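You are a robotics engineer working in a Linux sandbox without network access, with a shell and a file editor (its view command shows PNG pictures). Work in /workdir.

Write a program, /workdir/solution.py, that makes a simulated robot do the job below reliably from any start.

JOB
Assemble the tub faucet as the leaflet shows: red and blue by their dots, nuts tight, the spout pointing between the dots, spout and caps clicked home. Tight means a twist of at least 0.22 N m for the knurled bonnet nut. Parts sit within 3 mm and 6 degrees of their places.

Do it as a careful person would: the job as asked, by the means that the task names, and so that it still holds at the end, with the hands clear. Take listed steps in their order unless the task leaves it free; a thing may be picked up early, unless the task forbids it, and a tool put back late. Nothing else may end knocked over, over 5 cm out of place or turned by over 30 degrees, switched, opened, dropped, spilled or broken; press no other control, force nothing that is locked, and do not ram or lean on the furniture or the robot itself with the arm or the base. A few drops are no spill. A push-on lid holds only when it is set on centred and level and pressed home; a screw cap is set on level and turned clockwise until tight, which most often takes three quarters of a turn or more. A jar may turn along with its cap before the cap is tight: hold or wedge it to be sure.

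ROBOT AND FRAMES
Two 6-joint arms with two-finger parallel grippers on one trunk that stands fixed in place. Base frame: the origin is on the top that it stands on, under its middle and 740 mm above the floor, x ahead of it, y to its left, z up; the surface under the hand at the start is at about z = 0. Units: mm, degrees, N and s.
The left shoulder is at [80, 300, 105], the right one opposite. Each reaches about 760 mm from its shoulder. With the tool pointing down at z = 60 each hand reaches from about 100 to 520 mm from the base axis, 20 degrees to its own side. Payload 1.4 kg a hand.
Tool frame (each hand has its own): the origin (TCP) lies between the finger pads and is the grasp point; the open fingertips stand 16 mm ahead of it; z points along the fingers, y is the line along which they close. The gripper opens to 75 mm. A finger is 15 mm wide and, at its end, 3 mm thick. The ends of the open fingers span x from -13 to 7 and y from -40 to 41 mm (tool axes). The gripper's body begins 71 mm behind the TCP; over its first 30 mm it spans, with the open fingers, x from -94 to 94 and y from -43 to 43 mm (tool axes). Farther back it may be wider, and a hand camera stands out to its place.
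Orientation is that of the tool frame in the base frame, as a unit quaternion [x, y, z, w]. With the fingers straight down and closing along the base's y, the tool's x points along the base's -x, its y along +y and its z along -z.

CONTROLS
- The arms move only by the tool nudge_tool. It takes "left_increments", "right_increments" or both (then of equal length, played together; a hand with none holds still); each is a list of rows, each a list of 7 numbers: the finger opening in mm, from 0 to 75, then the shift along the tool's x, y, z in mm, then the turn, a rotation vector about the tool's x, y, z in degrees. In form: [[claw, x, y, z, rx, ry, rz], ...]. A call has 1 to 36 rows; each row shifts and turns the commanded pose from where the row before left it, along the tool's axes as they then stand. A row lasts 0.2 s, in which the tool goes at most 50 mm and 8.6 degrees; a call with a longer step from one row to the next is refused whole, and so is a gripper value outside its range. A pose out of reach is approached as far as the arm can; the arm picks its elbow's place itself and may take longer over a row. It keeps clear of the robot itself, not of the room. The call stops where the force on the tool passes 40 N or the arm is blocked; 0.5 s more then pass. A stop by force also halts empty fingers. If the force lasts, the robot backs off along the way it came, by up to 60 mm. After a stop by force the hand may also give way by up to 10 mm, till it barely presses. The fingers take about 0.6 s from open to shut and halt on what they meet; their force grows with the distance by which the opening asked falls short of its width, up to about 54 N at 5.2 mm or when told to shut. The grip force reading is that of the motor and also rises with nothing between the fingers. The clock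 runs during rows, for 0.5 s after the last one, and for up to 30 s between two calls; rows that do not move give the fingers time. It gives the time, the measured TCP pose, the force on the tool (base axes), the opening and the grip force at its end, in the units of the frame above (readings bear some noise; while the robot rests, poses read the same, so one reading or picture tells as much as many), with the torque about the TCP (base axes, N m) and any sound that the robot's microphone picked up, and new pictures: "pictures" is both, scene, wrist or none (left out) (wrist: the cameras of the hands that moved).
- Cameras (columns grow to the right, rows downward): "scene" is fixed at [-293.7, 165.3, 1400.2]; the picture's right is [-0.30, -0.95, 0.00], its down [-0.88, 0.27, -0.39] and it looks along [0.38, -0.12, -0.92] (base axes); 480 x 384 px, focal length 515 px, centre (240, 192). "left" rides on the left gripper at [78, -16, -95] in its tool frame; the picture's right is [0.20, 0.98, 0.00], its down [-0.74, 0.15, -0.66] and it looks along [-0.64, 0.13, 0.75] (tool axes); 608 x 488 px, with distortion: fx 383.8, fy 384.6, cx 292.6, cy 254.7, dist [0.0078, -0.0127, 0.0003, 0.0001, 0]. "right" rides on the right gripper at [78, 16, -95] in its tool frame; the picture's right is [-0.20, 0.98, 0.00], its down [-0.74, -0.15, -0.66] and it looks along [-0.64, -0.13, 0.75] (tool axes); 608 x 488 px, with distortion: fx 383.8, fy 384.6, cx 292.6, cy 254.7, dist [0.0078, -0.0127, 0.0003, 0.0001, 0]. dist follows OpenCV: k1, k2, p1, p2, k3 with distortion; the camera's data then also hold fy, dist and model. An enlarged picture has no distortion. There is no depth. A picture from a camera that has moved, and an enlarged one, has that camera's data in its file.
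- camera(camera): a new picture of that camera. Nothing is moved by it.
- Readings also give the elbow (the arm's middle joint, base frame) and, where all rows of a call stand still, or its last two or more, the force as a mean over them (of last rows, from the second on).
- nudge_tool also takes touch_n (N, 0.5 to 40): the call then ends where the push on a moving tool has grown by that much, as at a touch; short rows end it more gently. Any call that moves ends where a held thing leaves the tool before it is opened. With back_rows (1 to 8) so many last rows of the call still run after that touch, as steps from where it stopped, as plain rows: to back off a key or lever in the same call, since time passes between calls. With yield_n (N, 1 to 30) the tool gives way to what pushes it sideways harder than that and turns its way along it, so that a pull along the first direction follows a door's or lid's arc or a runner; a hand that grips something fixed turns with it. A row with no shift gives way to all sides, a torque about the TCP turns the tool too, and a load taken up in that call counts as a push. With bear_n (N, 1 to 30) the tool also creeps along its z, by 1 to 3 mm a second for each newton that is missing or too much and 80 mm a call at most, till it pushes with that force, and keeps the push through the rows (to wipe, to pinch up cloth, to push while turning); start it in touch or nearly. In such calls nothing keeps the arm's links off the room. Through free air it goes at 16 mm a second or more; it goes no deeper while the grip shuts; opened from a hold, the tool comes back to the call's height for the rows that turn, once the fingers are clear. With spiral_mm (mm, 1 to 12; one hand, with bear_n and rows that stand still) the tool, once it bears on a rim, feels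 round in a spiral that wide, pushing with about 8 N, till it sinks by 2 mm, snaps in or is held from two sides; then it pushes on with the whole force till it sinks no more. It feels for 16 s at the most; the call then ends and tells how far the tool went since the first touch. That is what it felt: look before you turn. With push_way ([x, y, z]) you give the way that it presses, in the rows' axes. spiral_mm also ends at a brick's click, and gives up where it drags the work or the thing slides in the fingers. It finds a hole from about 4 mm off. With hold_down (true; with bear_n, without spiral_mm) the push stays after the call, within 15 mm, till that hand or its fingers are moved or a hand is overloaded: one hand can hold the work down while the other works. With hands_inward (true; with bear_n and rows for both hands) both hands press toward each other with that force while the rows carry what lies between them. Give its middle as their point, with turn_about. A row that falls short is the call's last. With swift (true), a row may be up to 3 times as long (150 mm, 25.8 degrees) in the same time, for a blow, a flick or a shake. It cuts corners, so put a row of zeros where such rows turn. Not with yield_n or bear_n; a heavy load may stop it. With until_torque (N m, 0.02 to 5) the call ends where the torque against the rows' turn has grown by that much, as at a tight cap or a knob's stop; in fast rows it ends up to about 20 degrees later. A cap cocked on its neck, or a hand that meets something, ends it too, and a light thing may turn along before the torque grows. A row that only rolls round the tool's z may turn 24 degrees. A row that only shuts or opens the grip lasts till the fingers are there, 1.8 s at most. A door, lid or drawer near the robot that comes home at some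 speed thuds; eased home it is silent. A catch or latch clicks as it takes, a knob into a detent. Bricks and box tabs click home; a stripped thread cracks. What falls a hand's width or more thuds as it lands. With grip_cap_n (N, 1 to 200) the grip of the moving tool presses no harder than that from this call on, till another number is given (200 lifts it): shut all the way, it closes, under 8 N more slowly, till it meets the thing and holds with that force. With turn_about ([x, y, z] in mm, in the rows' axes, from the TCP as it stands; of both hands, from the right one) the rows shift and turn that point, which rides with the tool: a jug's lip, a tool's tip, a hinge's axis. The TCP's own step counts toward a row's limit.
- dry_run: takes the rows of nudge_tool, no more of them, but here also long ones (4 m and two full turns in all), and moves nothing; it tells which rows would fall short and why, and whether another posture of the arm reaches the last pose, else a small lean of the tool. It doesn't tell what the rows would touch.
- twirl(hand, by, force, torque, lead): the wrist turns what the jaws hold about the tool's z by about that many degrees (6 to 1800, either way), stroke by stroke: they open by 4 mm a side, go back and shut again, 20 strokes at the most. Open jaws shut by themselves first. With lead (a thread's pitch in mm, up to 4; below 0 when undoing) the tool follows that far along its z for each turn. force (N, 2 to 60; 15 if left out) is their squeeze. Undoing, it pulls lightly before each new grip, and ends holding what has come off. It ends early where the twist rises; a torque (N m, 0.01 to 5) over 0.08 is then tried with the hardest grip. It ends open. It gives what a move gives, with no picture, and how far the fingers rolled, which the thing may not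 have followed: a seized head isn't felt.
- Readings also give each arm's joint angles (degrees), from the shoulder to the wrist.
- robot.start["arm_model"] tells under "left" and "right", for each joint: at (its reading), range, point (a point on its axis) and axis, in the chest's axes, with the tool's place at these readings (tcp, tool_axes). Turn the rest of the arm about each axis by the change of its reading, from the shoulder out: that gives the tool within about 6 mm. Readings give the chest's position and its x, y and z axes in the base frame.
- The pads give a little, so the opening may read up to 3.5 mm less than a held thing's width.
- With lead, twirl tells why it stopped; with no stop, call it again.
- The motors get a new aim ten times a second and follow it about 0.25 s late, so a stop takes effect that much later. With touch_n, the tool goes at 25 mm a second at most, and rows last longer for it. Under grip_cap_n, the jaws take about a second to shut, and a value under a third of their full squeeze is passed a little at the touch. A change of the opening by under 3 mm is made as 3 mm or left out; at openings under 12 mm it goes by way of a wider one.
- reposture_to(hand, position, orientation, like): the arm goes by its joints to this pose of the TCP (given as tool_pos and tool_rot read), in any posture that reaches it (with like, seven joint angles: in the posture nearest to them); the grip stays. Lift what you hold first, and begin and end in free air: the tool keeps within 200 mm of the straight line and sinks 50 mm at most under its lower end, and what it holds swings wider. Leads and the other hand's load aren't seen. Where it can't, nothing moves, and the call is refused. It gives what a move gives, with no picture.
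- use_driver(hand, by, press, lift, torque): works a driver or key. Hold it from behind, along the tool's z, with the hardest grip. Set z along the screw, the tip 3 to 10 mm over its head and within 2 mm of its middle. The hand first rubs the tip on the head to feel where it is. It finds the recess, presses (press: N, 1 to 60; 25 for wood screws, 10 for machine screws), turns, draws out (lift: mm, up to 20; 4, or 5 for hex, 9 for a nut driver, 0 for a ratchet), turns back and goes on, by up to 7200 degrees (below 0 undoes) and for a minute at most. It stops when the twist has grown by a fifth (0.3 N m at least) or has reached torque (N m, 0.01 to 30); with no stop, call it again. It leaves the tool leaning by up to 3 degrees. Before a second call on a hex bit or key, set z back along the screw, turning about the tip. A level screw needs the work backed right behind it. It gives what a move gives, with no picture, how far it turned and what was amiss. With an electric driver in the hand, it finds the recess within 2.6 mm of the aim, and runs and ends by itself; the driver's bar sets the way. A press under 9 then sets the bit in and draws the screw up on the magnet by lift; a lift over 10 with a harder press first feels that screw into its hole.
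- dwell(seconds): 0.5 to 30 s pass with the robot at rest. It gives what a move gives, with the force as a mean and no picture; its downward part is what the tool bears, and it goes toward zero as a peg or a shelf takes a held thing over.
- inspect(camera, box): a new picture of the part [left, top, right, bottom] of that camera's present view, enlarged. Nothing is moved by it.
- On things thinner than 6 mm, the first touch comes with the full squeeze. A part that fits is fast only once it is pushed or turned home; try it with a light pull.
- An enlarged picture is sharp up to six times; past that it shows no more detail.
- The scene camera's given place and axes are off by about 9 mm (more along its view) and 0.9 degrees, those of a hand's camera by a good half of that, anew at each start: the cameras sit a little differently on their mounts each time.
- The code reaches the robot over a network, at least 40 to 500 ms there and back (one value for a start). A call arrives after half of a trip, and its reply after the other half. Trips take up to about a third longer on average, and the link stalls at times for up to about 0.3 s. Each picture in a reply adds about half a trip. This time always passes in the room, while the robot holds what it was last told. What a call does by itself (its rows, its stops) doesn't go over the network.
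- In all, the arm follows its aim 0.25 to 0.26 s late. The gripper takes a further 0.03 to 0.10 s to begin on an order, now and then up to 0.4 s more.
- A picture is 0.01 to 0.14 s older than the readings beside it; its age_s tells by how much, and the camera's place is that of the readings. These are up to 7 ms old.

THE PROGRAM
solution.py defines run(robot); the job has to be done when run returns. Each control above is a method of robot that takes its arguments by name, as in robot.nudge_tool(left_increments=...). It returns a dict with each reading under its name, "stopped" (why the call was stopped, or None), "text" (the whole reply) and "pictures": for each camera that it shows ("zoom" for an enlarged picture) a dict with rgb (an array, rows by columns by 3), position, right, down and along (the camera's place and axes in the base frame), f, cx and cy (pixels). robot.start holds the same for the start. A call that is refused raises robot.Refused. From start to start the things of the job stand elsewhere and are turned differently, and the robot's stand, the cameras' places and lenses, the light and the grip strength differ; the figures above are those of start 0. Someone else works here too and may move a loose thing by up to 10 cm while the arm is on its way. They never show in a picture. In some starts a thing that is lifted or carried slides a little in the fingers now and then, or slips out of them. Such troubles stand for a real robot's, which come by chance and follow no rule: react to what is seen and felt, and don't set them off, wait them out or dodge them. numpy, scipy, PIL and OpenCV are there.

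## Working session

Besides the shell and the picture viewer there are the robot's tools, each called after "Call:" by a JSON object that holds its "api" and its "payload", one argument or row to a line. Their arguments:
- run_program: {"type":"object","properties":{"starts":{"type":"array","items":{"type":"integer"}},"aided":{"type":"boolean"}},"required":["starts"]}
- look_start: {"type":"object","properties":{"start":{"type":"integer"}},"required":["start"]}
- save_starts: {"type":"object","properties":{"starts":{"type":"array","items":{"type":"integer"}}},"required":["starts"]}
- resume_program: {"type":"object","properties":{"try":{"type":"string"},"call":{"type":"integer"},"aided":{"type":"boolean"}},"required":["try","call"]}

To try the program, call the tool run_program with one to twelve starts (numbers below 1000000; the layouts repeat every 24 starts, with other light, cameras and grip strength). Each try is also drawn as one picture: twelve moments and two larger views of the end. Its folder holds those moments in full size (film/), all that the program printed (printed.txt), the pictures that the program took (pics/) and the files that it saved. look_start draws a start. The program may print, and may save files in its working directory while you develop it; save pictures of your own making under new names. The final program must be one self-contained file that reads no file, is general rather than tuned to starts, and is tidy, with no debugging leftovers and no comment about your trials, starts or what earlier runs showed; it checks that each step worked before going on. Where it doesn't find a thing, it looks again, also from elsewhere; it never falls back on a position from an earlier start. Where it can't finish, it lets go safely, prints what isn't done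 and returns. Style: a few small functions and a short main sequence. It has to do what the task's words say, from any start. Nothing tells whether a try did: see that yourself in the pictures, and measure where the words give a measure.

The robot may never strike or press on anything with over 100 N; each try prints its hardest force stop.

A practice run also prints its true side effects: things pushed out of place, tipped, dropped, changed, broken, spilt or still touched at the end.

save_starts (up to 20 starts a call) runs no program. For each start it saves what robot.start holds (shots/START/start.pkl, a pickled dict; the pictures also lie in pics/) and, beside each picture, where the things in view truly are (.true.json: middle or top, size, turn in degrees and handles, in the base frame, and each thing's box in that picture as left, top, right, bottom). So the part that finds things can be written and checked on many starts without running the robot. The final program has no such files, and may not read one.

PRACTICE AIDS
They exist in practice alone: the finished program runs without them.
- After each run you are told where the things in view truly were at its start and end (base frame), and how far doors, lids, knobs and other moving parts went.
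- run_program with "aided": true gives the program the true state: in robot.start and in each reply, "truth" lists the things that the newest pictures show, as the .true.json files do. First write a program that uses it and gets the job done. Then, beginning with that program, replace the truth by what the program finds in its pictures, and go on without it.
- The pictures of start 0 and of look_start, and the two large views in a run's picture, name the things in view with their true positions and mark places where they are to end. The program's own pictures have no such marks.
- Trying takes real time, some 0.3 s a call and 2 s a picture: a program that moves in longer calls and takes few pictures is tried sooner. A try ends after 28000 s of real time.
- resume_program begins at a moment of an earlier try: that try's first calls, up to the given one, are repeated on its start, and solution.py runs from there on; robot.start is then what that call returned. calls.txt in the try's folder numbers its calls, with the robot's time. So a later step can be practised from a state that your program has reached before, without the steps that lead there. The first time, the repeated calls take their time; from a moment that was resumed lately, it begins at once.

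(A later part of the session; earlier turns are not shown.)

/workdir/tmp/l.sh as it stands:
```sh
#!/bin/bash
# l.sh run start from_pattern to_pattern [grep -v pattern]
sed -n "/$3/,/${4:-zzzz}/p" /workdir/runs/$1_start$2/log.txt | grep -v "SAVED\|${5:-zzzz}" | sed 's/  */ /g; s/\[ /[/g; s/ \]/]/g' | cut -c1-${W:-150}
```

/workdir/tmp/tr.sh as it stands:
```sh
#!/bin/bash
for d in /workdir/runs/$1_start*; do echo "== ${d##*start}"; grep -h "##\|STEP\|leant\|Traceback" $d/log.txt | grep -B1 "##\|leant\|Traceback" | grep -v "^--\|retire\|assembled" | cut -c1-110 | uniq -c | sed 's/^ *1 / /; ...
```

Call:
{"api": "run_program", "payload": {
  "starts": [83,84,87,88,89,90,91,92,95,118],
  "aided": true
}}

```text
start 83: the program ran to its end; ended at 2085 s after 948 calls; force stops 0; side effects: none; picture: runs/043_start83/film.png
truly, at the start (base frame, mm): faucet deck plate middle [283.0, 33.0, 43.0], turned 144.0 degrees; valve cartridge middle [499.0, 180.0, 41.0], turned -99.0 degrees; valve cover middle [189.0, -443.0, 21.0], turned -98.0 degrees; crystal knob middle [424.0, -497.0, 18.0], turned 73.0 degrees; valve cartridge middle [538.0, 473.0, 41.0], turned 33.0 degrees; valve cover middle [365.0, -234.0, 21.0], turned -170.0 degrees; crystal knob middle [139.0, -220.0, 18.0], turned 21.0 degrees; spout flange middle [253.0, -351.0, 6.0], turned -96.0 degrees; knurled bonnet nut middle [274.0, -224.0, 11.0], turned 93.0 degrees; knurled bonnet nut middle [430.0, -389.0, 11.0], turned 10.0 degrees; arched spout middle [374.0, 328.0, 80.0], turned -83.0 degrees; diverter button middle [149.0, 350.0, 9.0], turned 17.0 degrees; spout holder middle [374.0, 328.0, 44.0], turned -83.0 degrees; leaflet middle [639.0, 29.0, 133.0], turned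 -88.0 degrees
truly, at the end (base frame, mm): faucet deck plate middle [282.0, 33.0, 43.0], turned 144.0 degrees; valve cover middle [188.0, 100.0, 67.0], turned -97.0 degrees; crystal knob middle [376.0, -34.0, 105.0], turned 145.0 degrees; valve cover middle [376.0, -36.0, 67.0], turned -146.0 degrees; crystal knob middle [189.0, 100.0, 105.0], turned 57.0 degrees; spout flange middle [275.0, 22.0, 52.0], turned -120.0 degrees; index cap middle [376.0, -34.0, 130.0], turned 59.0 degrees; index cap middle [189.0, 100.0, 130.0], turned -34.0 degrees; arched spout middle [309.0, 70.0, 118.0], turned 145.0 degrees; diverter button middle [316.0, 80.0, 178.0], turned 5.0 degrees; spout holder middle [374.0, 328.0, 44.0], turned -83.0 degrees
a look is left out: the left arm finds no free way
a look is left out: the left arm finds no free way
a look is left out: the left arm finds no free way
The faucet is assembled.

start 84: the program ran to its end; ended at 1900 s after 952 calls; force stops 0; side effects: none; picture: runs/043_start84/film.png
truly, at the start (base frame, mm): faucet deck plate middle [320.0, 218.0, 43.0], turned -93.0 degrees; valve cartridge middle [418.0, 285.0, 41.0], turned -35.0 degrees; valve cover middle [438.0, 144.0, 21.0], turned 88.0 degrees; crystal knob middle [134.0, 95.0, 18.0], turned 179.0 degrees; valve cartridge middle [456.0, 401.0, 41.0], turned 42.0 degrees; valve cover middle [549.0, -103.0, 21.0], turned -159.0 degrees; crystal knob middle [392.0, -187.0, 18.0], turned -26.0 degrees; spout flange middle [548.0, -214.0, 6.0], turned 42.0 degrees; knurled bonnet nut middle [279.0, -93.0, 11.0], turned -115.0 degrees; index cap middle [165.0, -214.0, 7.0], turned -56.0 degrees; knurled bonnet nut middle [357.0, -71.0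, 11.0], turned -81.0 degrees; index cap middle [374.0, -130.0, 7.0], turned -53.0 degrees; arched spout middle [375.0, 567.0, 80.0], turned -98.0 degrees; diverter button middle [170.0, 199.0, 9.0], turned 86.0 degrees; leaflet middle [604.0, 201.0, 133.0], turned -86.0 degrees; spout holder middle [375.0, 567.0, 44.0], turned -98.0 degrees
truly, at the end (base frame, mm): faucet deck plate middle [320.0, 218.0, 43.0], turned -93.0 degrees; valve cover middle [313.0, 104.0, 67.0], turned 67.0 degrees; crystal knob middle [313.0, 103.0, 105.0], turned -141.0 degrees; valve cover middle [326.0, 332.0, 67.0], turned -132.0 degrees; crystal knob middle [327.0, 333.0, 105.0], turned 49.0 degrees; spout flange middle [332.0, 218.0, 52.0], turned 128.0 degrees; index cap middle [327.0, 333.0, 130.0], turned 67.0 degrees; index cap middle [314.0, 103.0, 130.0], turned -32.0 degrees; arched spout middle [275.0, 220.0, 118.0], turned -93.0 degrees; diverter button middle [262.0, 221.0, 178.0], turned 17.0 degrees; spout holder middle [376.0, 567.0, 44.0], turned -98.0 degrees
The faucet is assembled.

start 87: the program ran to its end; ended at 2020 s after 959 calls; force stops 0; side effects: none; picture: runs/043_start87/film.png
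truly, at the start (base frame, mm): faucet deck plate middle [314.0, 29.0, 43.0], turned 153.0 degrees; valve cartridge middle [461.0, 192.0, 41.0], turned -6.0 degrees; valve cover middle [517.0, -343.0, 21.0], turned 0.0 degrees; crystal knob middle [254.0, -354.0, 18.0], turned -9.0 degrees; valve cartridge middle [221.0, 199.0, 41.0], turned -155.0 degrees; crystal knob middle [431.0, -184.0, 18.0], turned 151.0 degrees; spout flange middle [324.0, -180.0, 6.0], turned -101.0 degrees; knurled bonnet nut middle [232.0, -215.0, 11.0], turned -84.0 degrees; index cap middle [266.0, -414.0, 7.0], turned -123.0 degrees; knurled bonnet nut middle [385.0, -327.0, 11.0], turned 50.0 degrees; index cap middle [259.0, -155.0, 7.0], turned -15.0 degrees; arched spout middle [291.0, 356.0, 80.0], turned -99.0 degrees; diverter button middle [365.0, 222.0, 9.0], turned -115.0 degrees; spout holder middle [291.0, 356.0, 44.0], turned -99.0 degrees; leaflet middle [640.0, -15.0, 133.0], turned -88.0 degrees
truly, at the end (base frame, mm): faucet deck plate middle [314.0, 29.0, 43.0], turned 153.0 degrees; valve cover middle [211.0, 81.0, 67.0], turned 69.0 degrees; crystal knob middle [212.0, 82.0, 105.0], turned -144.0 degrees; valve cover middle [416.0, -24.0, 67.0], turned 56.0 degrees; crystal knob middle [416.0, -23.0, 105.0], turned 172.0 degrees; spout flange middle [308.0, 19.0, 52.0], turned -71.0 degrees; index cap middle [416.0, -23.0, 130.0], turned -138.0 degrees; index cap middle [212.0, 82.0, 130.0], turned -8.0 degrees; arched spout middle [334.0, 71.0, 118.0], turned 154.0 degrees; diverter button middle [339.0, 82.0, 178.0], turned -67.0 degrees; spout holder middle [291.0, 357.0, 44.0], turned -99.0 degrees
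The faucet is assembled.

start 88: the program ran to its end; ended at 2070 s after 947 calls; force stops 0; side effects: none; picture: runs/043_start88/film.png
truly, at the start (base frame, mm): faucet deck plate middle [309.0, 224.0, 43.0], turned -89.0 degrees; valve cartridge middle [175.0, 126.0, 41.0], turned 155.0 degrees; valve cover middle [346.0, -59.0, 21.0], turned 34.0 degrees; crystal knob middle [247.0, -283.0, 18.0], turned 177.0 degrees; valve cartridge middle [508.0, 415.0, 41.0], turned 20.0 degrees; valve cover middle [444.0, -188.0, 21.0], turned 169.0 degrees; crystal knob middle [171.0, -162.0, 18.0], turned 160.0 degrees; spout flange middle [189.0, 54.0, 6.0], turned 118.0 degrees; knurled bonnet nut middle [178.0, -46.0, 11.0], turned -74.0 degrees; index cap middle [300.0, -184.0, 7.0], turned -57.0 degrees; knurled bonnet nut middle [446.0, -103.0, 11.0], turned -109.0 degrees; index cap middle [265.0, -60.0, 7.0], turned 5.0 degrees; arched spout middle [339.0, 571.0, 80.0], turned -93.0 degrees; diverter button middle [447.0, 304.0, 9.0], turned 145.0 degrees; leaflet middle [642.0, 196.0, 133.0], turned -91.0 degrees; spout holder middle [339.0, 571.0, 44.0], turned -93.0 degrees
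truly, at the end (base frame, mm): faucet deck plate middle [309.0, 225.0, 43.0], turned -89.0 degrees; valve cover middle [311.0, 109.0, 67.0], turned 41.0 degrees; crystal knob middle [311.0, 110.0, 105.0], turned 112.0 degrees; valve cover middle [306.0, 340.0, 67.0], turned -116.0 degrees; crystal knob middle [307.0, 340.0, 105.0], turned -122.0 degrees; spout flange middle [322.0, 225.0, 52.0], turned -176.0 degrees; index cap middle [307.0, 340.0, 130.0], turned 11.0 degrees; index cap middle [311.0, 110.0, 130.0], turned 24.0 degrees; arched spout middle [263.0, 223.0, 117.0], turned -89.0 degrees; diverter button middle [250.0, 223.0, 177.0], turned 174.0 degrees; spout holder middle [337.0, 566.0, 44.0], turned -91.0 degrees
The faucet is assembled.

start 89: the program ran to its end; ended at 1521 s after 761 calls; force stops 0; side effects: none; picture: runs/043_start89/film.png
truly, at the start (base frame, mm): faucet deck plate middle [250.0, -68.0, 43.0], turned 172.0 degrees; valve cartridge middle [208.0, 399.0, 41.0], turned -29.0 degrees; valve cover middle [477.0, -220.0, 21.0], turned -168.0 degrees; crystal knob middle [302.0, 69.0, 18.0], turned -127.0 degrees; valve cartridge middle [153.0, 152.0, 41.0], turned 84.0 degrees; valve cover middle [439.0, -329.0, 21.0], turned -174.0 degrees; crystal knob middle [258.0, -354.0, 18.0], turned 140.0 degrees; spout flange middle [413.0, -474.0, 6.0], turned -115.0 degrees; knurled bonnet nut middle [279.0, -223.0, 11.0], turned -117.0 degrees; index cap middle [175.0, -366.0, 7.0], turned 34.0 degrees; knurled bonnet nut middle [334.0, -444.0, 11.0], turned -108.0 degrees; index cap middle [348.0, -279.0, 7.0], turned -37.0 degrees; arched spout middle [360.0, 246.0, 80.0], turned -90.0 degrees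; diverter button middle [142.0, 66.0, 9.0], turned -67.0 degrees; spout holder middle [360.0, 251.0, 44.0], turned -96.0 degrees; leaflet middle [645.0, 69.0, 133.0], turned -92.0 degrees
truly, at the end (base frame, mm): faucet deck plate middle [250.0, -69.0, 43.0], turned 172.0 degrees; valve cover middle [135.0, -54.0, 67.0], turned -104.0 degrees; crystal knob middle [364.0, -85.0, 105.0], turned -148.0 degrees; valve cover middle [363.0, -85.0, 67.0], turned -134.0 degrees; crystal knob middle [136.0, -53.0, 105.0], turned 156.0 degrees; spout flange middle [248.0, -81.0, 52.0], turned -27.0 degrees; index cap middle [364.0, -85.0, 130.0], turned -130.0 degrees; index cap middle [136.0, -53.0, 130.0], turned 40.0 degrees; arched spout middle [254.0, -23.0, 118.0], turned 174.0 degrees; spout holder middle [360.0, 251.0, 44.0], turned -96.0 degrees
The faucet is assembled.

start 90: the program ran to its end; ended at 2107 s after 952 calls; force stops 0; side effects: none; picture: runs/043_start90/film.png
truly, at the start (base frame, mm): faucet deck plate middle [333.0, -104.0, 43.0], turned -91.0 degrees; valve cartridge middle [470.0, 88.0, 41.0], turned -19.0 degrees; valve cover middle [225.0, -214.0, 21.0], turned -75.0 degrees; crystal knob middle [258.0, -331.0, 18.0], turned 102.0 degrees; valve cartridge middle [317.0, 115.0, 41.0], turned -99.0 degrees; valve cover middle [549.0, -433.0, 21.0], turned -144.0 degrees; crystal knob middle [158.0, -39.0, 18.0], turned 19.0 degrees; spout flange middle [457.0, -339.0, 6.0], turned 44.0 degrees; knurled bonnet nut middle [155.0, -319.0, 11.0], turned -80.0 degrees; index cap middle [170.0, -452.0, 7.0], turned 11.0 degrees; knurled bonnet nut middle [378.0, -368.0, 11.0], turned -68.0 degrees; index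 cap middle [318.0, -344.0, 7.0], turned -153.0 degrees; arched spout middle [472.0, 245.0, 80.0], turned -89.0 degrees; spout holder middle [472.0, 245.0, 44.0], turned -89.0 degrees; leaflet middle [637.0, -128.0, 133.0], turned -93.0 degrees
truly, at the end (base frame, mm): faucet deck plate middle [333.0, -103.0, 43.0], turned -91.0 degrees; valve cover middle [335.0, 12.0, 67.0], turned -70.0 degrees; crystal knob middle [331.0, -218.0, 105.0], turned 59.0 degrees; valve cover middle [331.0, -218.0, 67.0], turned -115.0 degrees; crystal knob middle [334.0, 11.0, 105.0], turned 1.0 degrees; spout flange middle [345.0, -104.0, 52.0], turned 74.0 degrees; index cap middle [334.0, 12.0, 130.0], turned -128.0 degrees; index cap middle [331.0, -218.0, 130.0], turned -124.0 degrees; arched spout middle [287.0, -104.0, 117.0], turned -90.0 degrees; diverter button middle [274.0, -104.0, 177.0], turned 133.0 degrees; spout holder middle [472.0, 245.0, 44.0], turned -89.0 degrees
a look is left out: the right arm finds no free way
a look is left out: the right arm finds no free way
a look is left out: the right arm finds no free way
a look is left out: the right arm finds no free way
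a look is left out: the right arm finds no free way
a look is left out: the right arm finds no free way
a look is left out: the right arm finds no free way
The faucet is assembled.

start 91: the program ran to its end; ended at 1634 s after 826 calls; force stops 0; side effects: none; picture: runs/043_start91/film.png
truly, at the start (base frame, mm): faucet deck plate middle [318.0, 190.0, 43.0], turned -90.0 degrees; valve cartridge middle [463.0, 306.0, 41.0], turned 146.0 degrees; valve cover middle [262.0, -282.0, 21.0], turned -163.0 degrees; crystal knob middle [453.0, 33.0, 18.0], turned -134.0 degrees; valve cover middle [432.0, -318.0, 21.0], turned -11.0 degrees; crystal knob middle [217.0, 38.0, 18.0], turned -8.0 degrees; spout flange middle [567.0, -134.0, 6.0], turned -85.0 degrees; knurled bonnet nut middle [175.0, -55.0, 11.0], turned -82.0 degrees; index cap middle [186.0, -183.0, 7.0], turned 97.0 degrees; knurled bonnet nut middle [382.0, -244.0, 11.0], turned -106.0 degrees; index cap middle [418.0, -38.0, 7.0], turned 136.0 degrees; arched spout middle [409.0, 510.0, 80.0], turned -86.0 degrees; diverter button middle [436.0, 228.0, 9.0], turned -173.0 degrees; spout holder middle [409.0, 510.0, 44.0], turned -86.0 degrees; leaflet middle [646.0, 154.0, 133.0], turned -92.0 degrees
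truly, at the end (base frame, mm): faucet deck plate middle [318.0, 190.0, 43.0], turned -90.0 degrees; valve cover middle [317.0, 76.0, 67.0], turned 11.0 degrees; crystal knob middle [318.0, 305.0, 105.0], turned -79.0 degrees; valve cover middle [317.0, 305.0, 67.0], turned 139.0 degrees; crystal knob middle [318.0, 75.0, 105.0], turned -38.0 degrees; spout flange middle [330.0, 190.0, 52.0], turned -42.0 degrees; index cap middle [318.0, 305.0, 130.0], turned 174.0 degrees; index cap middle [318.0, 75.0, 130.0], turned 117.0 degrees; arched spout middle [272.0, 191.0, 117.0], turned -91.0 degrees; diverter button middle [258.0, 191.0, 177.0], turned 110.0 degrees; spout holder middle [409.0, 510.0, 44.0], turned -86.0 degrees
The faucet is assembled.

start 92: the program ran to its end; ended at 1515 s after 757 calls; force stops 0; side effects: none; picture: runs/043_start92/film.png
truly, at the start (base frame, mm): faucet deck plate middle [336.0, -165.0, 43.0], turned -96.0 degrees; valve cartridge middle [372.0, 258.0, 41.0], turned -165.0 degrees; valve cover middle [476.0, -359.0, 21.0], turned 126.0 degrees; crystal knob middle [317.0, -577.0, 18.0], turned -86.0 degrees; valve cartridge middle [103.0, -141.0, 41.0], turned 10.0 degrees; valve cover middle [606.0, -512.0, 21.0], turned 14.0 degrees; crystal knob middle [350.0, -697.0, 18.0], turned 48.0 degrees; spout flange middle [345.0, -425.0, 6.0], turned 156.0 degrees; knurled bonnet nut middle [180.0, -334.0, 11.0], turned -107.0 degrees; index cap middle [143.0, -607.0, 7.0], turned -111.0 degrees; knurled bonnet nut middle [389.0, -568.0, 11.0], turned 176.0 degrees; arched spout middle [372.0, 130.0, 80.0], turned -90.0 degrees; diverter button middle [224.0, -196.0, 9.0], turned -19.0 degrees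; spout holder middle [373.0, 130.0, 44.0], turned -90.0 degrees
truly, at the end (base frame, mm): faucet deck plate middle [336.0, -166.0, 43.0], turned -96.0 degrees; valve cover middle [325.0, -281.0, 67.0], turned 138.0 degrees; crystal knob middle [325.0, -280.0, 105.0], turned 97.0 degrees; spout flange middle [348.0, -167.0, 52.0], turned -155.0 degrees; index cap middle [325.0, -280.0, 130.0], turned 72.0 degrees; arched spout middle [291.0, -162.0, 118.0], turned -95.0 degrees; diverter button middle [279.0, -161.0, 178.0], turned 112.0 degrees; spout holder middle [372.0, 130.0, 44.0], turned -90.0 degrees
a look is left out: the left arm finds no free way
The faucet is assembled.

start 95: the program ran to its end; ended at 1767 s after 839 calls; force stops 0; side effects: none; picture: runs/043_start95/film.png
truly, at the start (base frame, mm): faucet deck plate middle [445.0, 191.0, 43.0], turned -135.0 degrees; valve cartridge middle [535.0, 495.0, 41.0], turned -28.0 degrees; valve cover middle [557.0, 135.0, 21.0], turned -62.0 degrees; crystal knob middle [440.0, -10.0, 18.0], turned -147.0 degrees; valve cartridge middle [519.0, 416.0, 41.0], turned -81.0 degrees; valve cover middle [429.0, -117.0, 21.0], turned 174.0 degrees; crystal knob middle [126.0, 135.0, 18.0], turned -46.0 degrees; spout flange middle [332.0, 344.0, 6.0], turned -43.0 degrees; knurled bonnet nut middle [292.0, 4.0, 11.0], turned -125.0 degrees; index cap middle [102.0, 22.0, 7.0], turned -151.0 degrees; knurled bonnet nut middle [197.0, 6.0, 11.0], turned -162.0 degrees; index cap middle [320.0, -122.0, 7.0], turned 95.0 degrees; arched spout middle [738.0, 377.0, 80.0], turned -132.0 degrees; diverter button middle [307.0, 435.0, 9.0], turned 29.0 degrees; leaflet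 middle [710.0, 21.0, 133.0], turned -133.0 degrees
truly, at the end (base frame, mm): faucet deck plate middle [445.0, 191.0, 43.0], turned -135.0 degrees; valve cover middle [527.0, 272.0, 67.0], turned -52.0 degrees; crystal knob middle [364.0, 110.0, 105.0], turned -137.0 degrees; valve cover middle [363.0, 111.0, 67.0], turned -177.0 degrees; crystal knob middle [526.0, 272.0, 105.0], turned 143.0 degrees; spout flange middle [454.0, 182.0, 52.0], turned -70.0 degrees; index cap middle [526.0, 272.0, 130.0], turned 15.0 degrees; index cap middle [364.0, 110.0, 130.0], turned 116.0 degrees; arched spout middle [413.0, 223.0, 118.0], turned -135.0 degrees; diverter button middle [404.0, 232.0, 178.0], turned -23.0 degrees
The faucet is assembled.

start 118: the program ran to its end; ended at 2069 s after 964 calls; force stops 1, the hardest at 40 N; side effects: none; picture: runs/043_start118/film.png
truly, at the start (base frame, mm): faucet deck plate middle [295.0, 95.0, 43.0], turned 177.0 degrees; valve cartridge middle [316.0, 263.0, 41.0], turned -94.0 degrees; valve cover middle [402.0, -163.0, 21.0], turned -140.0 degrees; crystal knob middle [217.0, -100.0, 18.0], turned -92.0 degrees; valve cover middle [76.0, -143.0, 21.0], turned 40.0 degrees; crystal knob middle [514.0, -147.0, 18.0], turned 24.0 degrees; spout flange middle [525.0, -356.0, 6.0], turned -27.0 degrees; knurled bonnet nut middle [370.0, -82.0, 11.0], turned 36.0 degrees; index cap middle [320.0, -282.0, 7.0], turned -53.0 degrees; knurled bonnet nut middle [236.0, -211.0, 11.0], turned -118.0 degrees; index cap middle [444.0, -93.0, 7.0], turned -100.0 degrees; arched spout middle [307.0, 418.0, 80.0], turned -79.0 degrees; diverter button middle [192.0, 279.0, 9.0], turned 25.0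 degrees; spout holder middle [307.0, 418.0, 44.0], turned -79.0 degrees; leaflet middle [620.0, 112.0, 133.0], turned -89.0 degrees
truly, at the end (base frame, mm): faucet deck plate middle [295.0, 95.0, 43.0], turned 177.0 degrees; valve cover middle [409.0, 88.0, 67.0], turned -119.0 degrees; crystal knob middle [180.0, 102.0, 105.0], turned -82.0 degrees; valve cover middle [181.0, 101.0, 67.0], turned -48.0 degrees; crystal knob middle [409.0, 89.0, 105.0], turned 58.0 degrees; spout flange middle [293.0, 83.0, 52.0], turned 54.0 degrees; index cap middle [409.0, 89.0, 130.0], turned -93.0 degrees; index cap middle [180.0, 102.0, 130.0], turned -54.0 degrees; arched spout middle [297.0, 141.0, 118.0], turned 177.0 degrees; diverter button middle [297.0, 153.0, 178.0], turned -145.0 degrees; spout holder middle [307.0, 418.0, 44.0], turned -79.0 degrees
The faucet is assembled.
```

```bash
cd /workdir; rm -rf runs/043_start*/pics; tmp/tr.sh 043; grep -B8 -A8 "force" runs/043_start118/log.txt | sed 's/  */ /g; s/\[ /[/g; s/ \]/]/g' | cut -c1-220 | head -50; tail -12 runs/043_start89/log.txt | cut -c1-170
```

```text
== 118
 STEP put_on_blue_cartridge
  the blue cartridge is not in the fingers
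 STEP put_spout_on_spout
  a move was stopped (stopped in row 6 (left hand): the force on the tool passed its limit at 40 N (
== 83
 STEP put_on_button
  the button is no longer where it was
      3 ## a look is left out: the left arm finds no free way
== 84
 STEP put_on_red_cover
  the red cover sticks on its peg
 STEP put_on_blue_cap
  the blue cap is no longer where it was
  a place is out of the left arm's reach
== 87
 STEP put_on_blue_knob
  a move was stopped (stopped in row 15 (right hand): the held thing left the tool; the commanded po
 STEP put_on_blue_cap
  the blue cap is no longer where it was
== 88
 STEP put_on_red_nut
  the red nut is no longer where it was
 STEP put_on_red_cover
  the red cover sticks on its peg
 STEP put_spout_on_spout
  a move was stopped (stopped in row 6 (left hand): the held thing left the tool; the commanded pose
== 89
== 90
 STEP put_spout_on_spout
      7 ## a look is left out: the right arm finds no free way
  the spout does not point between the dots
== 91
== 92
 STEP put_spout_on_spout
 ## a look is left out: the left arm finds no free way
== 95
 [799] bear 10 [294.8 84.9 58.1] miss [0.9 1.2 1.6] F [1.9, 0.9, 8.1] 0.11 w 33.1
 [800] bear 15 [294.8 84.5 57.4] miss [1. 0.8 0.8] F [2.7, -0.5, 14.4] 0.19 w 33.1
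 [801] bear 20 [294.3 83.9 56.6] miss [0.5 0.2 0.7] F [2.1, 0.0, 18.2] 0.19 w 33.1
 [802] bear 24 [293.7 85. 55.] miss [-0.2 1.3 -0.1] F [3.2, 0.2, 23.6] 0.19 w 33.1
 [803] bear 24 [294.3 85.4 54.5] miss [0.5 1.6 1.] F [1.7, -0.2, 23.0] 0.19 w 33.1
 [804] bear 28 [293.5 85.2 53.6] miss [-0.4 1.5 0.6] F [4.1, 0.5, 26.8] 0.31 w 33.1
 [805] bear 33 [291.1 85.9 49.1] miss [-2.7 2.1 -3.] F [4.2, -3.8, 30.4] 0.26 w 33.1
 [806] bear 33 [294.4 83.2 52.9] miss [0.6 -0.6 5.2] F [3.9, 2.2, 32.6] 0.21 w 33.1
 ! 807 nudge_tool ['stopped in row 6 (left hand): the force on the tool passed its limit at 40 N (the readings are from after the stop); the commanded pose is now the measured one']
## trouble: a move was stopped (stopped in row 6 (left hand): the force on the tool passed its limit at 40 N (the readings are from after the stop); the commanded pose is now the measured one)
 [824] looked at [295.9 111.7 130.8] ['r367', 'r290', 'r469', 'r468']
 [831] looked at [300.9 196.9 185.3] ['r471', 'r470', 'r470']
 [833] inhand 0.30 [296.1 137.4 161.6] tilt 2.0 tcp in part 55.8 w 33.1 err [1.1 1.4 -0.4] true tilt 3 yaw 177.7 176.0
 sight [294.8 83.2 56.7] moved [1.2 -0.4] aside [2.3 -3.4] rated [0.3, 0.27, 0.22, 0.18, 0.19]
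 [848] looked at [295.9 113.4 112.5] ['r368', 'r472', 'r291', 'r471']
 [855] looked at [296.7 197.1 169.5] ['r371', 'r472', 'r470']
 [857] inhand 0.31 [295.8 140.4 143.4] tilt 4.6 tcp in part 55.8 w 33.1 err [-0.2 0.4 1.4] true tilt 1 yaw 177.8 177.0
 [857] enter False depth 3.1 [298.4 84.2 82.3] miss [3.6 1. 25.6] F [-0.4, 2.6, -0.7] 0.08 w 33.1
  [740] settle 0.32 moved [ 0.7 -0.8 -0.5] 0.0 err [ 0.1  0.4 -1.4] yaw 0.0 -67.0
  [745] inhand 0.67 [132.4  62.6  55.3] tilt 0.9 tcp in part 19.8 w 15.7 err [ 1.4  0.6 -0.7] true tilt 0
  [749] inhand 0.72 [254.  -11.3 197.2] tilt 0.9 tcp in part 20.2 w 15.7 err [ 2.   1.7 -1.8] true tilt 1
  sight [255.1  -9.6 168.6] moved [0.4 1.3] aside [-0.7 -0.6] rated [0.37, 0.1, 0.12, 0.12, 0.08]
  [755] enter True depth 3.6 [255.6  -8.8 173.3] miss [0.5 0.8 4.6] F [-0.7, 0.2, 2.3] -0.01 w 15.7
   ! 756 nudge_tool ['heard: snap']
  [756] bear 6 [256.6  -8.8 166.9] miss [ 1.5  0.7 -4.8] F [2.0, 2.6, 6.2] 0.0 w 15.7
  left button [254.6 -10.8 177.1] 174.4 truth ([255.0, -11.0, 178.0], [169.0, 186.0], 0, -23.0)
SAVED put_on_button 760 t 1514.5 cpu 87 MB 284
STEP retire
SAVED retire 761 t 1521.4 cpu 87 MB 284
## The faucet is assembled.
```

```bash
cd /workdir && for s in 84 88; do W=170 tmp/l.sh 043 $s "STEP put_on_red_cover" "STEP put_on_blue_cover" "inspect\|looked" | head -24; done;  W=170 tmp/l.sh 043 84 "STEP put_on_blue_cap" "STEP put_on_fl" "inspect" | head -24
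```

```text
STEP put_on_red_cover
 plan red cover left lean 42.0 at [548.7 -103.8 0.9] relay None
 [433] settle 0.42 moved [0.3 -0.4 0.1] 0.0 err [-0.1 -1.2 0.5] yaw 0.0 -159.0
 [451] inhand 0.46 [519.7 -87.3 63.5] tilt 7.7 tcp in part 26.9 w 48.5 err [2.7 -1.3 0.5] true tilt 1
 [455] inhand 0.51 [325.9 330.7 165.5] tilt 0.9 tcp in part 26.8 w 48.5 err [1.9 4.7 -2.5] true tilt 6
 sight [327.8 334.7 46.5] moved [0.5 1.6] aside [-1.8 -2.6] rated [0.44, 0.19, 0.12, 0.37, 0.33]
 [461] bear 7 [328.6 336.8 80.7] miss [0.7 2.1 -8.3] F [4.2, 2.7, 2.4] 0.06 w 48.5
 [461] enter True depth 12.2 [328.6 336.8 80.7] miss [0.7 2.1 34.1] F [4.2, 2.7, 2.4] 0.06 w 48.5
## trouble: the red cover sticks on its peg
 [468] inhand 0.46 [327.2 330.8 169.3] tilt 7.6 tcp in part 25.0 w 48.5 err [1.2 1.8 -1.7] true tilt 1
 rest [268.6 -57.5 3.6] tilt 8.0 tool 46.400000000000006
 [471] inhand 0.50 [251.2 -27.1 70.] tilt 8.9 tcp in part 24.7 w 48.5 err [2.2 -3.1 -0.] true tilt 3
 left cover [269. -58.5 23.9] -35.8 truth ([267.0, -55.0, 21.0], [0.0, 41.0], 0, 165.0)
 examine 0.51 (array([267.1, -55.1, 22.5]), 0.0) truth ([267.0, -55.0, 21.0], [0.0, 41.0], 0, 165.0)
 found cov .51/0 
 plan red cover left lean 8.0 at [267.1 -55.1 2.] relay None
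 [500] settle 0.37 moved [0.2 -0.4 0.1] 0.0 err [0.3 -0.5 1.6] yaw 60.0 165.0
 [511] inhand 0.49 [264.3 -50.8 69.9] tilt 0.2 tcp in part 30.4 w 48.5 err [-0.7 -0.8 1.9] true tilt 0
 [515] inhand 0.52 [323.5 365.9 166.4] tilt 0.9 tcp in part 29.9 w 48.3 err [-0.5 -0.1 0.4] true tilt 1
 sight [327. 333. 46.5] moved [-0.3 -0.1] aside [-4.2 32.9] rated [0.45, 0.3, 0.23, 0.09, 0.1]
 [521] enter True depth 6.2 [325.8 332.5 87.2] miss [-1.3 -0.5 40.7] F [-0.3, -0.4, 0.6] -0.03 w 48.3
 [523] bear 6 [325.4 331.4 45.8] miss [-1.6 -1.6 1.1] F [3.4, 0.5, 7.7] 0.04 w 48.5
 left cover [327.4 333.1 67.] -93.1 truth ([326.0, 332.0, 67.0], [46.0, 87.0], 0, -132.0)
 on_peg 1 [0.54, -0.68]
STEP put_on_red_cover
 plan red cover left lean 42.0 at [444.5 -187.1 -1.] relay None
 [450] settle 0.33 moved [-3.4 1.6 -1.5] 0.0 err [-2.9 2.5 -3.] yaw 0.0 169.0
 [461] inhand 0.36 [419.5 -169. 54.5] tilt 10.1 tcp in part 33.9 w 49.2 err [6.5 -3. -7.5] true tilt 2
 [465] inhand 0.43 [305.8 336.8 165.7] tilt 0.8 tcp in part 33.8 w 49.2 err [4.8 6.8 -3.3] true tilt 7
 sight [308.4 341.9 45.8] moved [1. 1.8] aside [-1.6 -3.5] rated [0.45, 0.21, 0.15, 0.49, 0.31]
 [477] bear 7 [309.6 342.3 90.2] miss [1.2 0.4 0.4] F [1.9, -0.2, 7.4] 0.01 w 49.2
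 [477] enter False depth 1.7 [309.6 342.3 90.2] miss [1.2 0.4 44.4] F [1.9, -0.2, 7.4] 0.01 w 49.2
 [479] inhand 0.44 [309.6 341.3 124.3] tilt 0.4 tcp in part 33.9 w 49.2 err [4.6 6.3 -2.7] true tilt 9
 [486] bear 7 [309. 338.3 90.5] miss [1.3 -1.2 0.4] F [1.6, -2.2, 8.0] 0.06 w 49.2
 [486] enter False depth 1.3 [309. 338.3 90.5] miss [1.3 -1.2 44.7] F [1.6, -2.2, 8.0] 0.06 w 49.2
 [488] inhand 0.43 [310.2 338.7 122.6] tilt 0.7 tcp in part 33.9 w 49.2 err [4.2 6.7 -3.4] true tilt 9
 [494] bear 7 [310.8 346.7 87.8] miss [1.8 2.4 -0.7] F [2.6, 1.0, 6.0] 0.01 w 49.2
 [494] enter True depth 4.2 [310.8 346.7 87.8] miss [1.8 2.4 42.] F [2.6, 1.0, 6.0] 0.01 w 49.2
## trouble: the red cover sticks on its peg
 [500] inhand 0.40 [309.6 346.4 168.] tilt 0.7 tcp in part 34.0 w 49.2 err [4.6 9.4 -3.] true tilt 1
 rest [450. 0. 0.] tilt 0.0 tool 50.900000000000006
 [503] inhand 0.34 [410.2 3. 61.2] tilt 1.6 tcp in part 34.0 w 48.0 err [9.2 2. -4.8] true tilt 3
 left cover [449.3 0.1 20.5] 36.0 truth ([440.0, -2.0, 21.0], [0.0, 41.0], 0, -163.0)
 examine 0.11 None truth ([440.0, -2.0, 21.0], [0.0, 41.0], 0, -163.0)
 examine 0.53 (array([441.8, -1.5, 18.7]), 0.0) truth ([440.0, -2.0, 21.0], [0.0, 41.0], 0, -163.0)
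 found cov .53/1 
 plan red cover left lean 16.0 at [441.8 -1.5 -1.] relay None
 [557] settle 0.40 moved [-1.7 -0.1 -0.7] 0.0 err [0.1 0.3 -2.2] yaw 140.2 -163.0
STEP put_on_blue_cap
 plan blue cap left lean 24.0 at [373.8 -129.7 0.8] relay None
 [699] settle 0.00 moved [-0.4 0.1 -0.] 0.0 err [-12.6 -57.6 0.8] yaw 0.0 -47.0
## trouble: the blue cap is no longer where it was
 [710] looked at [373.8 -129.7 0.] ['r290', 'r292', 'r291']
 [723] looked at [386.5 -71.9 7.5] ['r289', 'r288', 'r289', 'r289']
 examine 0.77 (array([386.8, -71.7, 6.8]), 0.0) truth ([386.0, -72.0, 7.0], [0.0, 14.0], 0, -47.0)
 found cap .77/1 
 plan blue cap left lean 16.0 at [386.8 -71.7 -0.2] relay None
 [727] settle 0.63 moved [-0. -1.9 0.3] -159.6 err [0.7 -1.6 0.1] yaw 0.0 -47.0
## trouble: a place is out of the left arm's reach
 plan blue cap left lean 16.0 at [386.7 -73.6 0.1] relay None
 [732] settle 0.57 moved [-0.1 0.2 -0.1] 0.0 err [0.6 -1.4 0.] yaw 0.0 -47.0
 [750] inhand 0.74 [379.1 -63.5 57.7] tilt 0.2 tcp in part 19.9 w 17.0 err [1.1 -1.5 0.7] true tilt 0
 [753] inhand 0.80 [320.5 111.3 155.5] tilt 0.4 tcp in part 19.1 w 17.0 err [1.5 0.3 0.5] true tilt 0
 sight [314.6 103.4 123.5] moved [-0.4 -0.1] aside [5.5 7.8] rated [0.6, 0.14, 0.13, 0.18, 0.12]
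 [761] enter True depth 5.5 [314.7 103.1 126.] miss [0.1 -0.3 2.4] F [-0.4, 0.1, 0.3] 0.0 w 17.0
 [762] bear 6 [314.8 103.7 124.4] miss [0.2 0.4 -0.] F [1.5, -0.9, 6.6] -0.06 w 17.0
 [763] bear 6 [314.8 102.8 124.] miss [0.2 -0.6 1.] F [-1.6, 0.8, 5.1] 0.04 w 17.0
 [764] bear 10 [314.4 103.3 124.] miss [-0.2 -0. 1.5] F [1.2, -1.1, 11.1] -0.02 w 17.0
 [765] bear 15 [314.6 103.1 123.4] miss [-0. -0.3 0.8] F [0.9, -0.1, 16.3] 0.05 w 17.0
 ! 766 nudge_tool ['heard: snap']
 [766] bear 20 [314.5 103. 121.9] miss [-0.1 -0.4 0.] F [-1.3, 1.4, 18.7] 0.01 w 17.0
 left cap [315. 103.4 130.5] -93.1 truth ([313.0, 103.0, 130.0], [123.0, 137.0], 0, -32.0)
```

```bash
cd /workdir && W=170 tmp/l.sh 043 90 "STEP put_spout" "STEP put_on_button" "inspect" | head -70;  W=170 tmp/l.sh 043 118 "STEP put_spout" "\[800\]" "inspect"
```

```text
STEP put_spout_on_spout
 plan spout left lean 42.0 at [529.9 245.5 20.2] relay None
 [736] settle 0.48 moved [-0.1 0.4 -1.] 0.1 err [0.3 0.5 -0.8] yaw -89.6 -89.0
 lifted [468.6 246.4 115.5] -89.9 1.0 w 38.4 ([468.0, 245.0, 115.0], [54.0, 177.0], 1, -89.0) ([472.0, 245.0, 44.0], [0.0, 87.0], 0, -89.0)
 [759] looked at [313.4 -102.6 127.5] ['r291', 'r290', 'r289', 'r291']
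## a look is left out: the right arm finds no free way
## a look is left out: the right arm finds no free way
## a look is left out: the right arm finds no free way
 [759] looked at [228.9 -102. 183.4] []
 [761] inhand 0.42 [286.7 -106.5 159.] tilt 0.7 tcp in part 81.1 w 38.4 err [-0.3 -2.5 1.] true tilt 0 yaw -88.2 -90.0
 sight [344.6 -104.8 58.] moved [-0.5 -0.5] aside [-1.3 0.3] rated [0.2, 0.16, 0.16, 0.23, 0.22]
 [768] bear 7 [335.6 -102.7 64.9] miss [-8.9 2.2 -17.7] F [2.6, -3.1, 0.4] 0.07 w 38.4
## a look is left out: the right arm finds no free way
 [775] looked at [306.9 -103. 96.1] ['r291', 'r289', 'r290']
## a look is left out: the right arm finds no free way
## a look is left out: the right arm finds no free way
## a look is left out: the right arm finds no free way
 [775] looked at [224.1 -103.1 154.5] []
 [777] inhand 0.43 [282.9 -103.4 121.7] tilt 4.3 tcp in part 82.3 w 38.4 err [-0.1 -3.4 0.7] true tilt 5 yaw -89.6 -94.0
 [777] enter True depth 20.3 [344.7 -103.8 66.2] miss [0.1 1. 8.2] F [2.6, -3.1, 0.4] 0.07 w 38.4
 [786] bear 6 [343.4 -103.3 57.5] miss [-1.2 1.5 0.6] F [0.7, -5.2, 4.4] 0.03 w 38.4
 [787] bear 10 [343.4 -103.5 54.4] miss [-1.2 1.4 -1.5] F [-4.9, 3.6, 9.4] 0.02 w 38.4
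 [788] bear 10 [343.6 -103. 56.1] miss [-1. 1.9 3.2] F [-1.6, -2.1, 9.0] -0.02 w 38.4
 [789] bear 15 [343.5 -103.2 54.2] miss [-1.1 1.7 -0.4] F [-4.4, 3.8, 12.2] -0.05 w 38.4
 [790] bear 15 [343.4 -103.3 55.2] miss [-1.2 1.6 2.5] F [-2.3, -3.4, 11.9] 0.0 w 38.4
 ! 791 nudge_tool ['heard: snap']
 [791] bear 20 [343.9 -100.9 52.2] miss [-0.6 4. -1.5] F [-5.4, 4.8, 15.9] 0.01 w 38.4
 left spout [287.6 -103.7 116.9] -90.7 truth ([287.0, -99.0, 118.0], [57.0, 178.0], 0, -94.0)
 [802] looked at [275.4 -103.5 156.9] ['r230', 'r229', 'r289']
## trouble: the spout does not point between the dots
 plan spout right lean 8.0 at [345.1 -104.4 56.9] relay None
 [808] settle 0.59 moved [-1.1 -1.7 -0.5] 0.1 err [-0.2 -1.3 -1.6] yaw -95.8 -94.0
 [819] bear 8 [343. -106. 57.5] miss [0.1 -0.1 -1.2] F [-3.3, -0.8, -12.0] 0.07 w 33.2
 [820] bear 11 [342.8 -105.4 57.8] miss [-0.1 0.5 -0.9] F [-2.1, -1.9, -14.1] 0.1 w 33.2
 [821] bear 14 [342.7 -105.6 57.9] miss [-0.2 0.3 -0.7] F [-4.1, -3.0, -16.3] 0.07 w 33.2
 [822] bear 17 [343.2 -106. 58.3] miss [0.3 -0.1 -0.4] F [-4.7, -4.4, -19.0] 0.02 w 33.2
 [823] bear 20 [344.3 -105.7 58.9] miss [1.4 0.1 0.2] F [-1.8, -2.3, -18.7] 0.13 w 33.2
 [824] bear 23 [343.3 -106.1 59.1] miss [0.4 -0.2 0.4] F [-1.6, -2.6, -19.6] 0.13 w 33.2
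 [825] bear 26 [344.4 -105.7 59.4] miss [1.5 0.2 0.8] F [-2.7, -1.8, -20.2] 0.12 w 33.2
 ! 826 nudge_tool ['heard: pop']
 [826] bear 29 [352.2 -100.1 101.] miss [9.3 5.8 42.3] F [-0.3, 0.4, -4.9] 0.02 w 33.2
 lifted [290. -99.3 151.5] -96.1 0.3 w 33.2 ([291.0, -98.0, 153.0], [91.0, 215.0], 1, -94.0) ([472.0, 245.0, 44.0], [0.0, 87.0], 0, -89.0)
 [838] looked at [318.4 -102.1 130.6] ['l290', 'l291', 'l289', 'l289']
 [845] looked at [233.6 -100.9 185.9] ['l229', 'l231', 'l370']
 [846] inhand 0.32 [292. -103.3 162.4] tilt 2.5 tcp in part 53.5 w 33.2 err [-1. -1.3 0.4] true tilt 1 yaw -87.9 -88.0
 sight [345.2 -104.5 57.2] moved [0.2 -0.1] aside [4.3 5.9] rated [0.32, 0.23, 0.18, 0.21, 0.27]
 [851] bear 7 [344.9 -104.9 87.7] miss [-0.3 -0.4 1.9] F [2.1, 1.3, 6.2] 0.02 w 33.4
 [851] enter False depth -2.2 [344.9 -104.9 87.7] miss [-0.3 -0.4 30.4] F [2.1, 1.3, 6.2] 0.02 w 33.4
 [862] looked at [316.6 -102.6 121.7] ['l290', 'l291', 'l290', 'l286']
 [869] looked at [231.6 -101.5 176.8] ['l229', 'l371', 'l288']
 [871] inhand 0.34 [292. -102.2 151.5] tilt 1.9 tcp in part 54.7 w 33.4 err [0. -1.2 0.5] true tilt 4 yaw -92.2 -91.0
 [885] looked at [314.9 -102.3 108.7] ['l289', 'l292', 'l371', 'l288']
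 [891] looked at [231.3 -101.7 165.8] ['l226', 'l370', 'l289']
 [892] inhand 0.38 [289.9 -102.7 140.3] tilt 3.2 tcp in part 54.8 w 33.4 err [1.9 -0.7 1.3] true tilt 3 yaw -89.8 -88.0
 [892] enter True depth 8.3 [344.5 -104.3 77.6] miss [1.8 -0.3 20.4] F [0.5, 0.2, -2.1] -0.04 w 33.4
 [897] bear 6 [343.7 -105.2 58.1] miss [0.9 -1.2 -1.1] F [1.1, 0.6, 2.2] 0.03 w 33.6
 [898] bear 6 [343.4 -104.1 58.1] miss [0.6 -0.1 1.5] F [3.2, 0.2, 4.9] 0.02 w 33.6
 [899] bear 10 [343.5 -104.6 56.] miss [0.7 -0.6 -0.6] F [-1.6, -0.9, 9.3] -0.03 w 33.6
 [900] bear 10 [343.6 -104.3 57.] miss [0.8 -0.3 2.4] F [0.0, -0.3, 9.6] 0.02 w 33.6
 [901] bear 15 [343.6 -104.4 56.2] miss [0.9 -0.4 0.7] F [0.6, -1.2, 15.3] -0.03 w 33.6
 [902] bear 20 [343.7 -104.9 55.4] miss [0.9 -0.9 0.8] F [0.7, -0.2, 20.0] -0.06 w 33.6
 [903] bear 24 [342.6 -105.4 53.8] miss [-0.2 -1.4 -0.2] F [-1.3, -0.6, 24.2] -0.04 w 33.6
 [904] bear 24 [342.5 -105.3 53.6] miss [-0.3 -1.3 1.3] F [-0.4, -1.3, 23.7] -0.03 w 33.6
 [905] bear 28 [342.2 -105.9 51.4] miss [-0.6 -1.9 -0.7] F [-2.6, -1.7, 26.3] -0.01 w 33.6
 [906] bear 28 [342.3 -105.8 52.9] miss [-0.5 -1.8 3.] F [0.1, -0.7, 27.8] 0.02 w 33.6
 ! 907 nudge_tool ['heard: snap']
 [907] bear 33 [344.6 -108.9 48.3] miss [1.9 -4.9 -3.1] F [-4.1, -1.2, 27.4] 0.03 w 33.6
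 left spout [287.6 -103.7 116.9] -90.7 truth ([287.0, -104.0, 117.0], [56.0, 178.0], 0, -90.0)
 [918] looked at [275.4 -103.5 156.9] ['r230', 'r230', 'r230']
STEP put_on_button
STEP put_spout_on_spout
 plan spout left lean 0.0 at [361.7 428.8 19.9] relay None
 [725] settle 0.44 moved [1.2 -1. -1.1] 0.4 err [-0.5 -0.4 -1.2] yaw -78.7 -77.0
 lifted [308.3 418.6 116.2] -80.0 0.4 w 33.1 ([310.0, 417.0, 118.0], [56.0, 179.0], 1, -77.0) ([307.0, 418.0, 44.0], [0.0, 87.0], 0, -79.0)
 [749] looked at [297.2 113.5 131.5] ['r369', 'r290', 'r474', 'r472']
 [756] looked at [302. 198.2 186.8] ['r471', 'r469', 'r469']
 [758] inhand 0.32 [299.2 140.1 162.5] tilt 1.6 tcp in part 55.4 w 33.1 err [0.2 2.1 0.5] true tilt 0 yaw -179.7 180.0
 sight [293.9 83.7 56.3] moved [0.3 0.1] aside [7. 0.4] rated [0.29, 0.31, 0.3, 0.18, 0.22]
 [778] looked at [296.7 114.9 108.] ['r370', 'r288', 'r471', 'r369']
 [785] looked at [300.3 197.4 166.6] ['r369', 'r471', 'r468']
 [787] inhand 0.33 [299.6 141.4 137.6] tilt 6.3 tcp in part 55.9 w 33.1 err [0.6 2.4 -0.4] true tilt 2 yaw 179.1 177.0
 [787] enter True depth 8.8 [292.3 86.1 76.] miss [-1.5 2.3 19.7] F [-1.5, 1.1, -3.7] 0.04 w 33.1
 [796] bear 6 [295. 84.8 60.1] miss [1.1 1.1 1.4] F [2.6, -1.2, 3.5] 0.01 w 33.1
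 [797] bear 10 [295.8 85.7 58.9] miss [1.9 1.9 0.3] F [2.2, 0.0, 7.9] 0.05 w 33.1
 [798] bear 10 [294.9 84.6 57.9] miss [1.1 0.9 0.5] F [1.4, 2.0, 9.5] 0.07 w 33.1
 [799] bear 10 [294.8 84.9 58.1] miss [0.9 1.2 1.6] F [1.9, 0.9, 8.1] 0.11 w 33.1
 [800] bear 15 [294.8 84.5 57.4] miss [1. 0.8 0.8] F [2.7, -0.5, 14.4] 0.19 w 33.1
```

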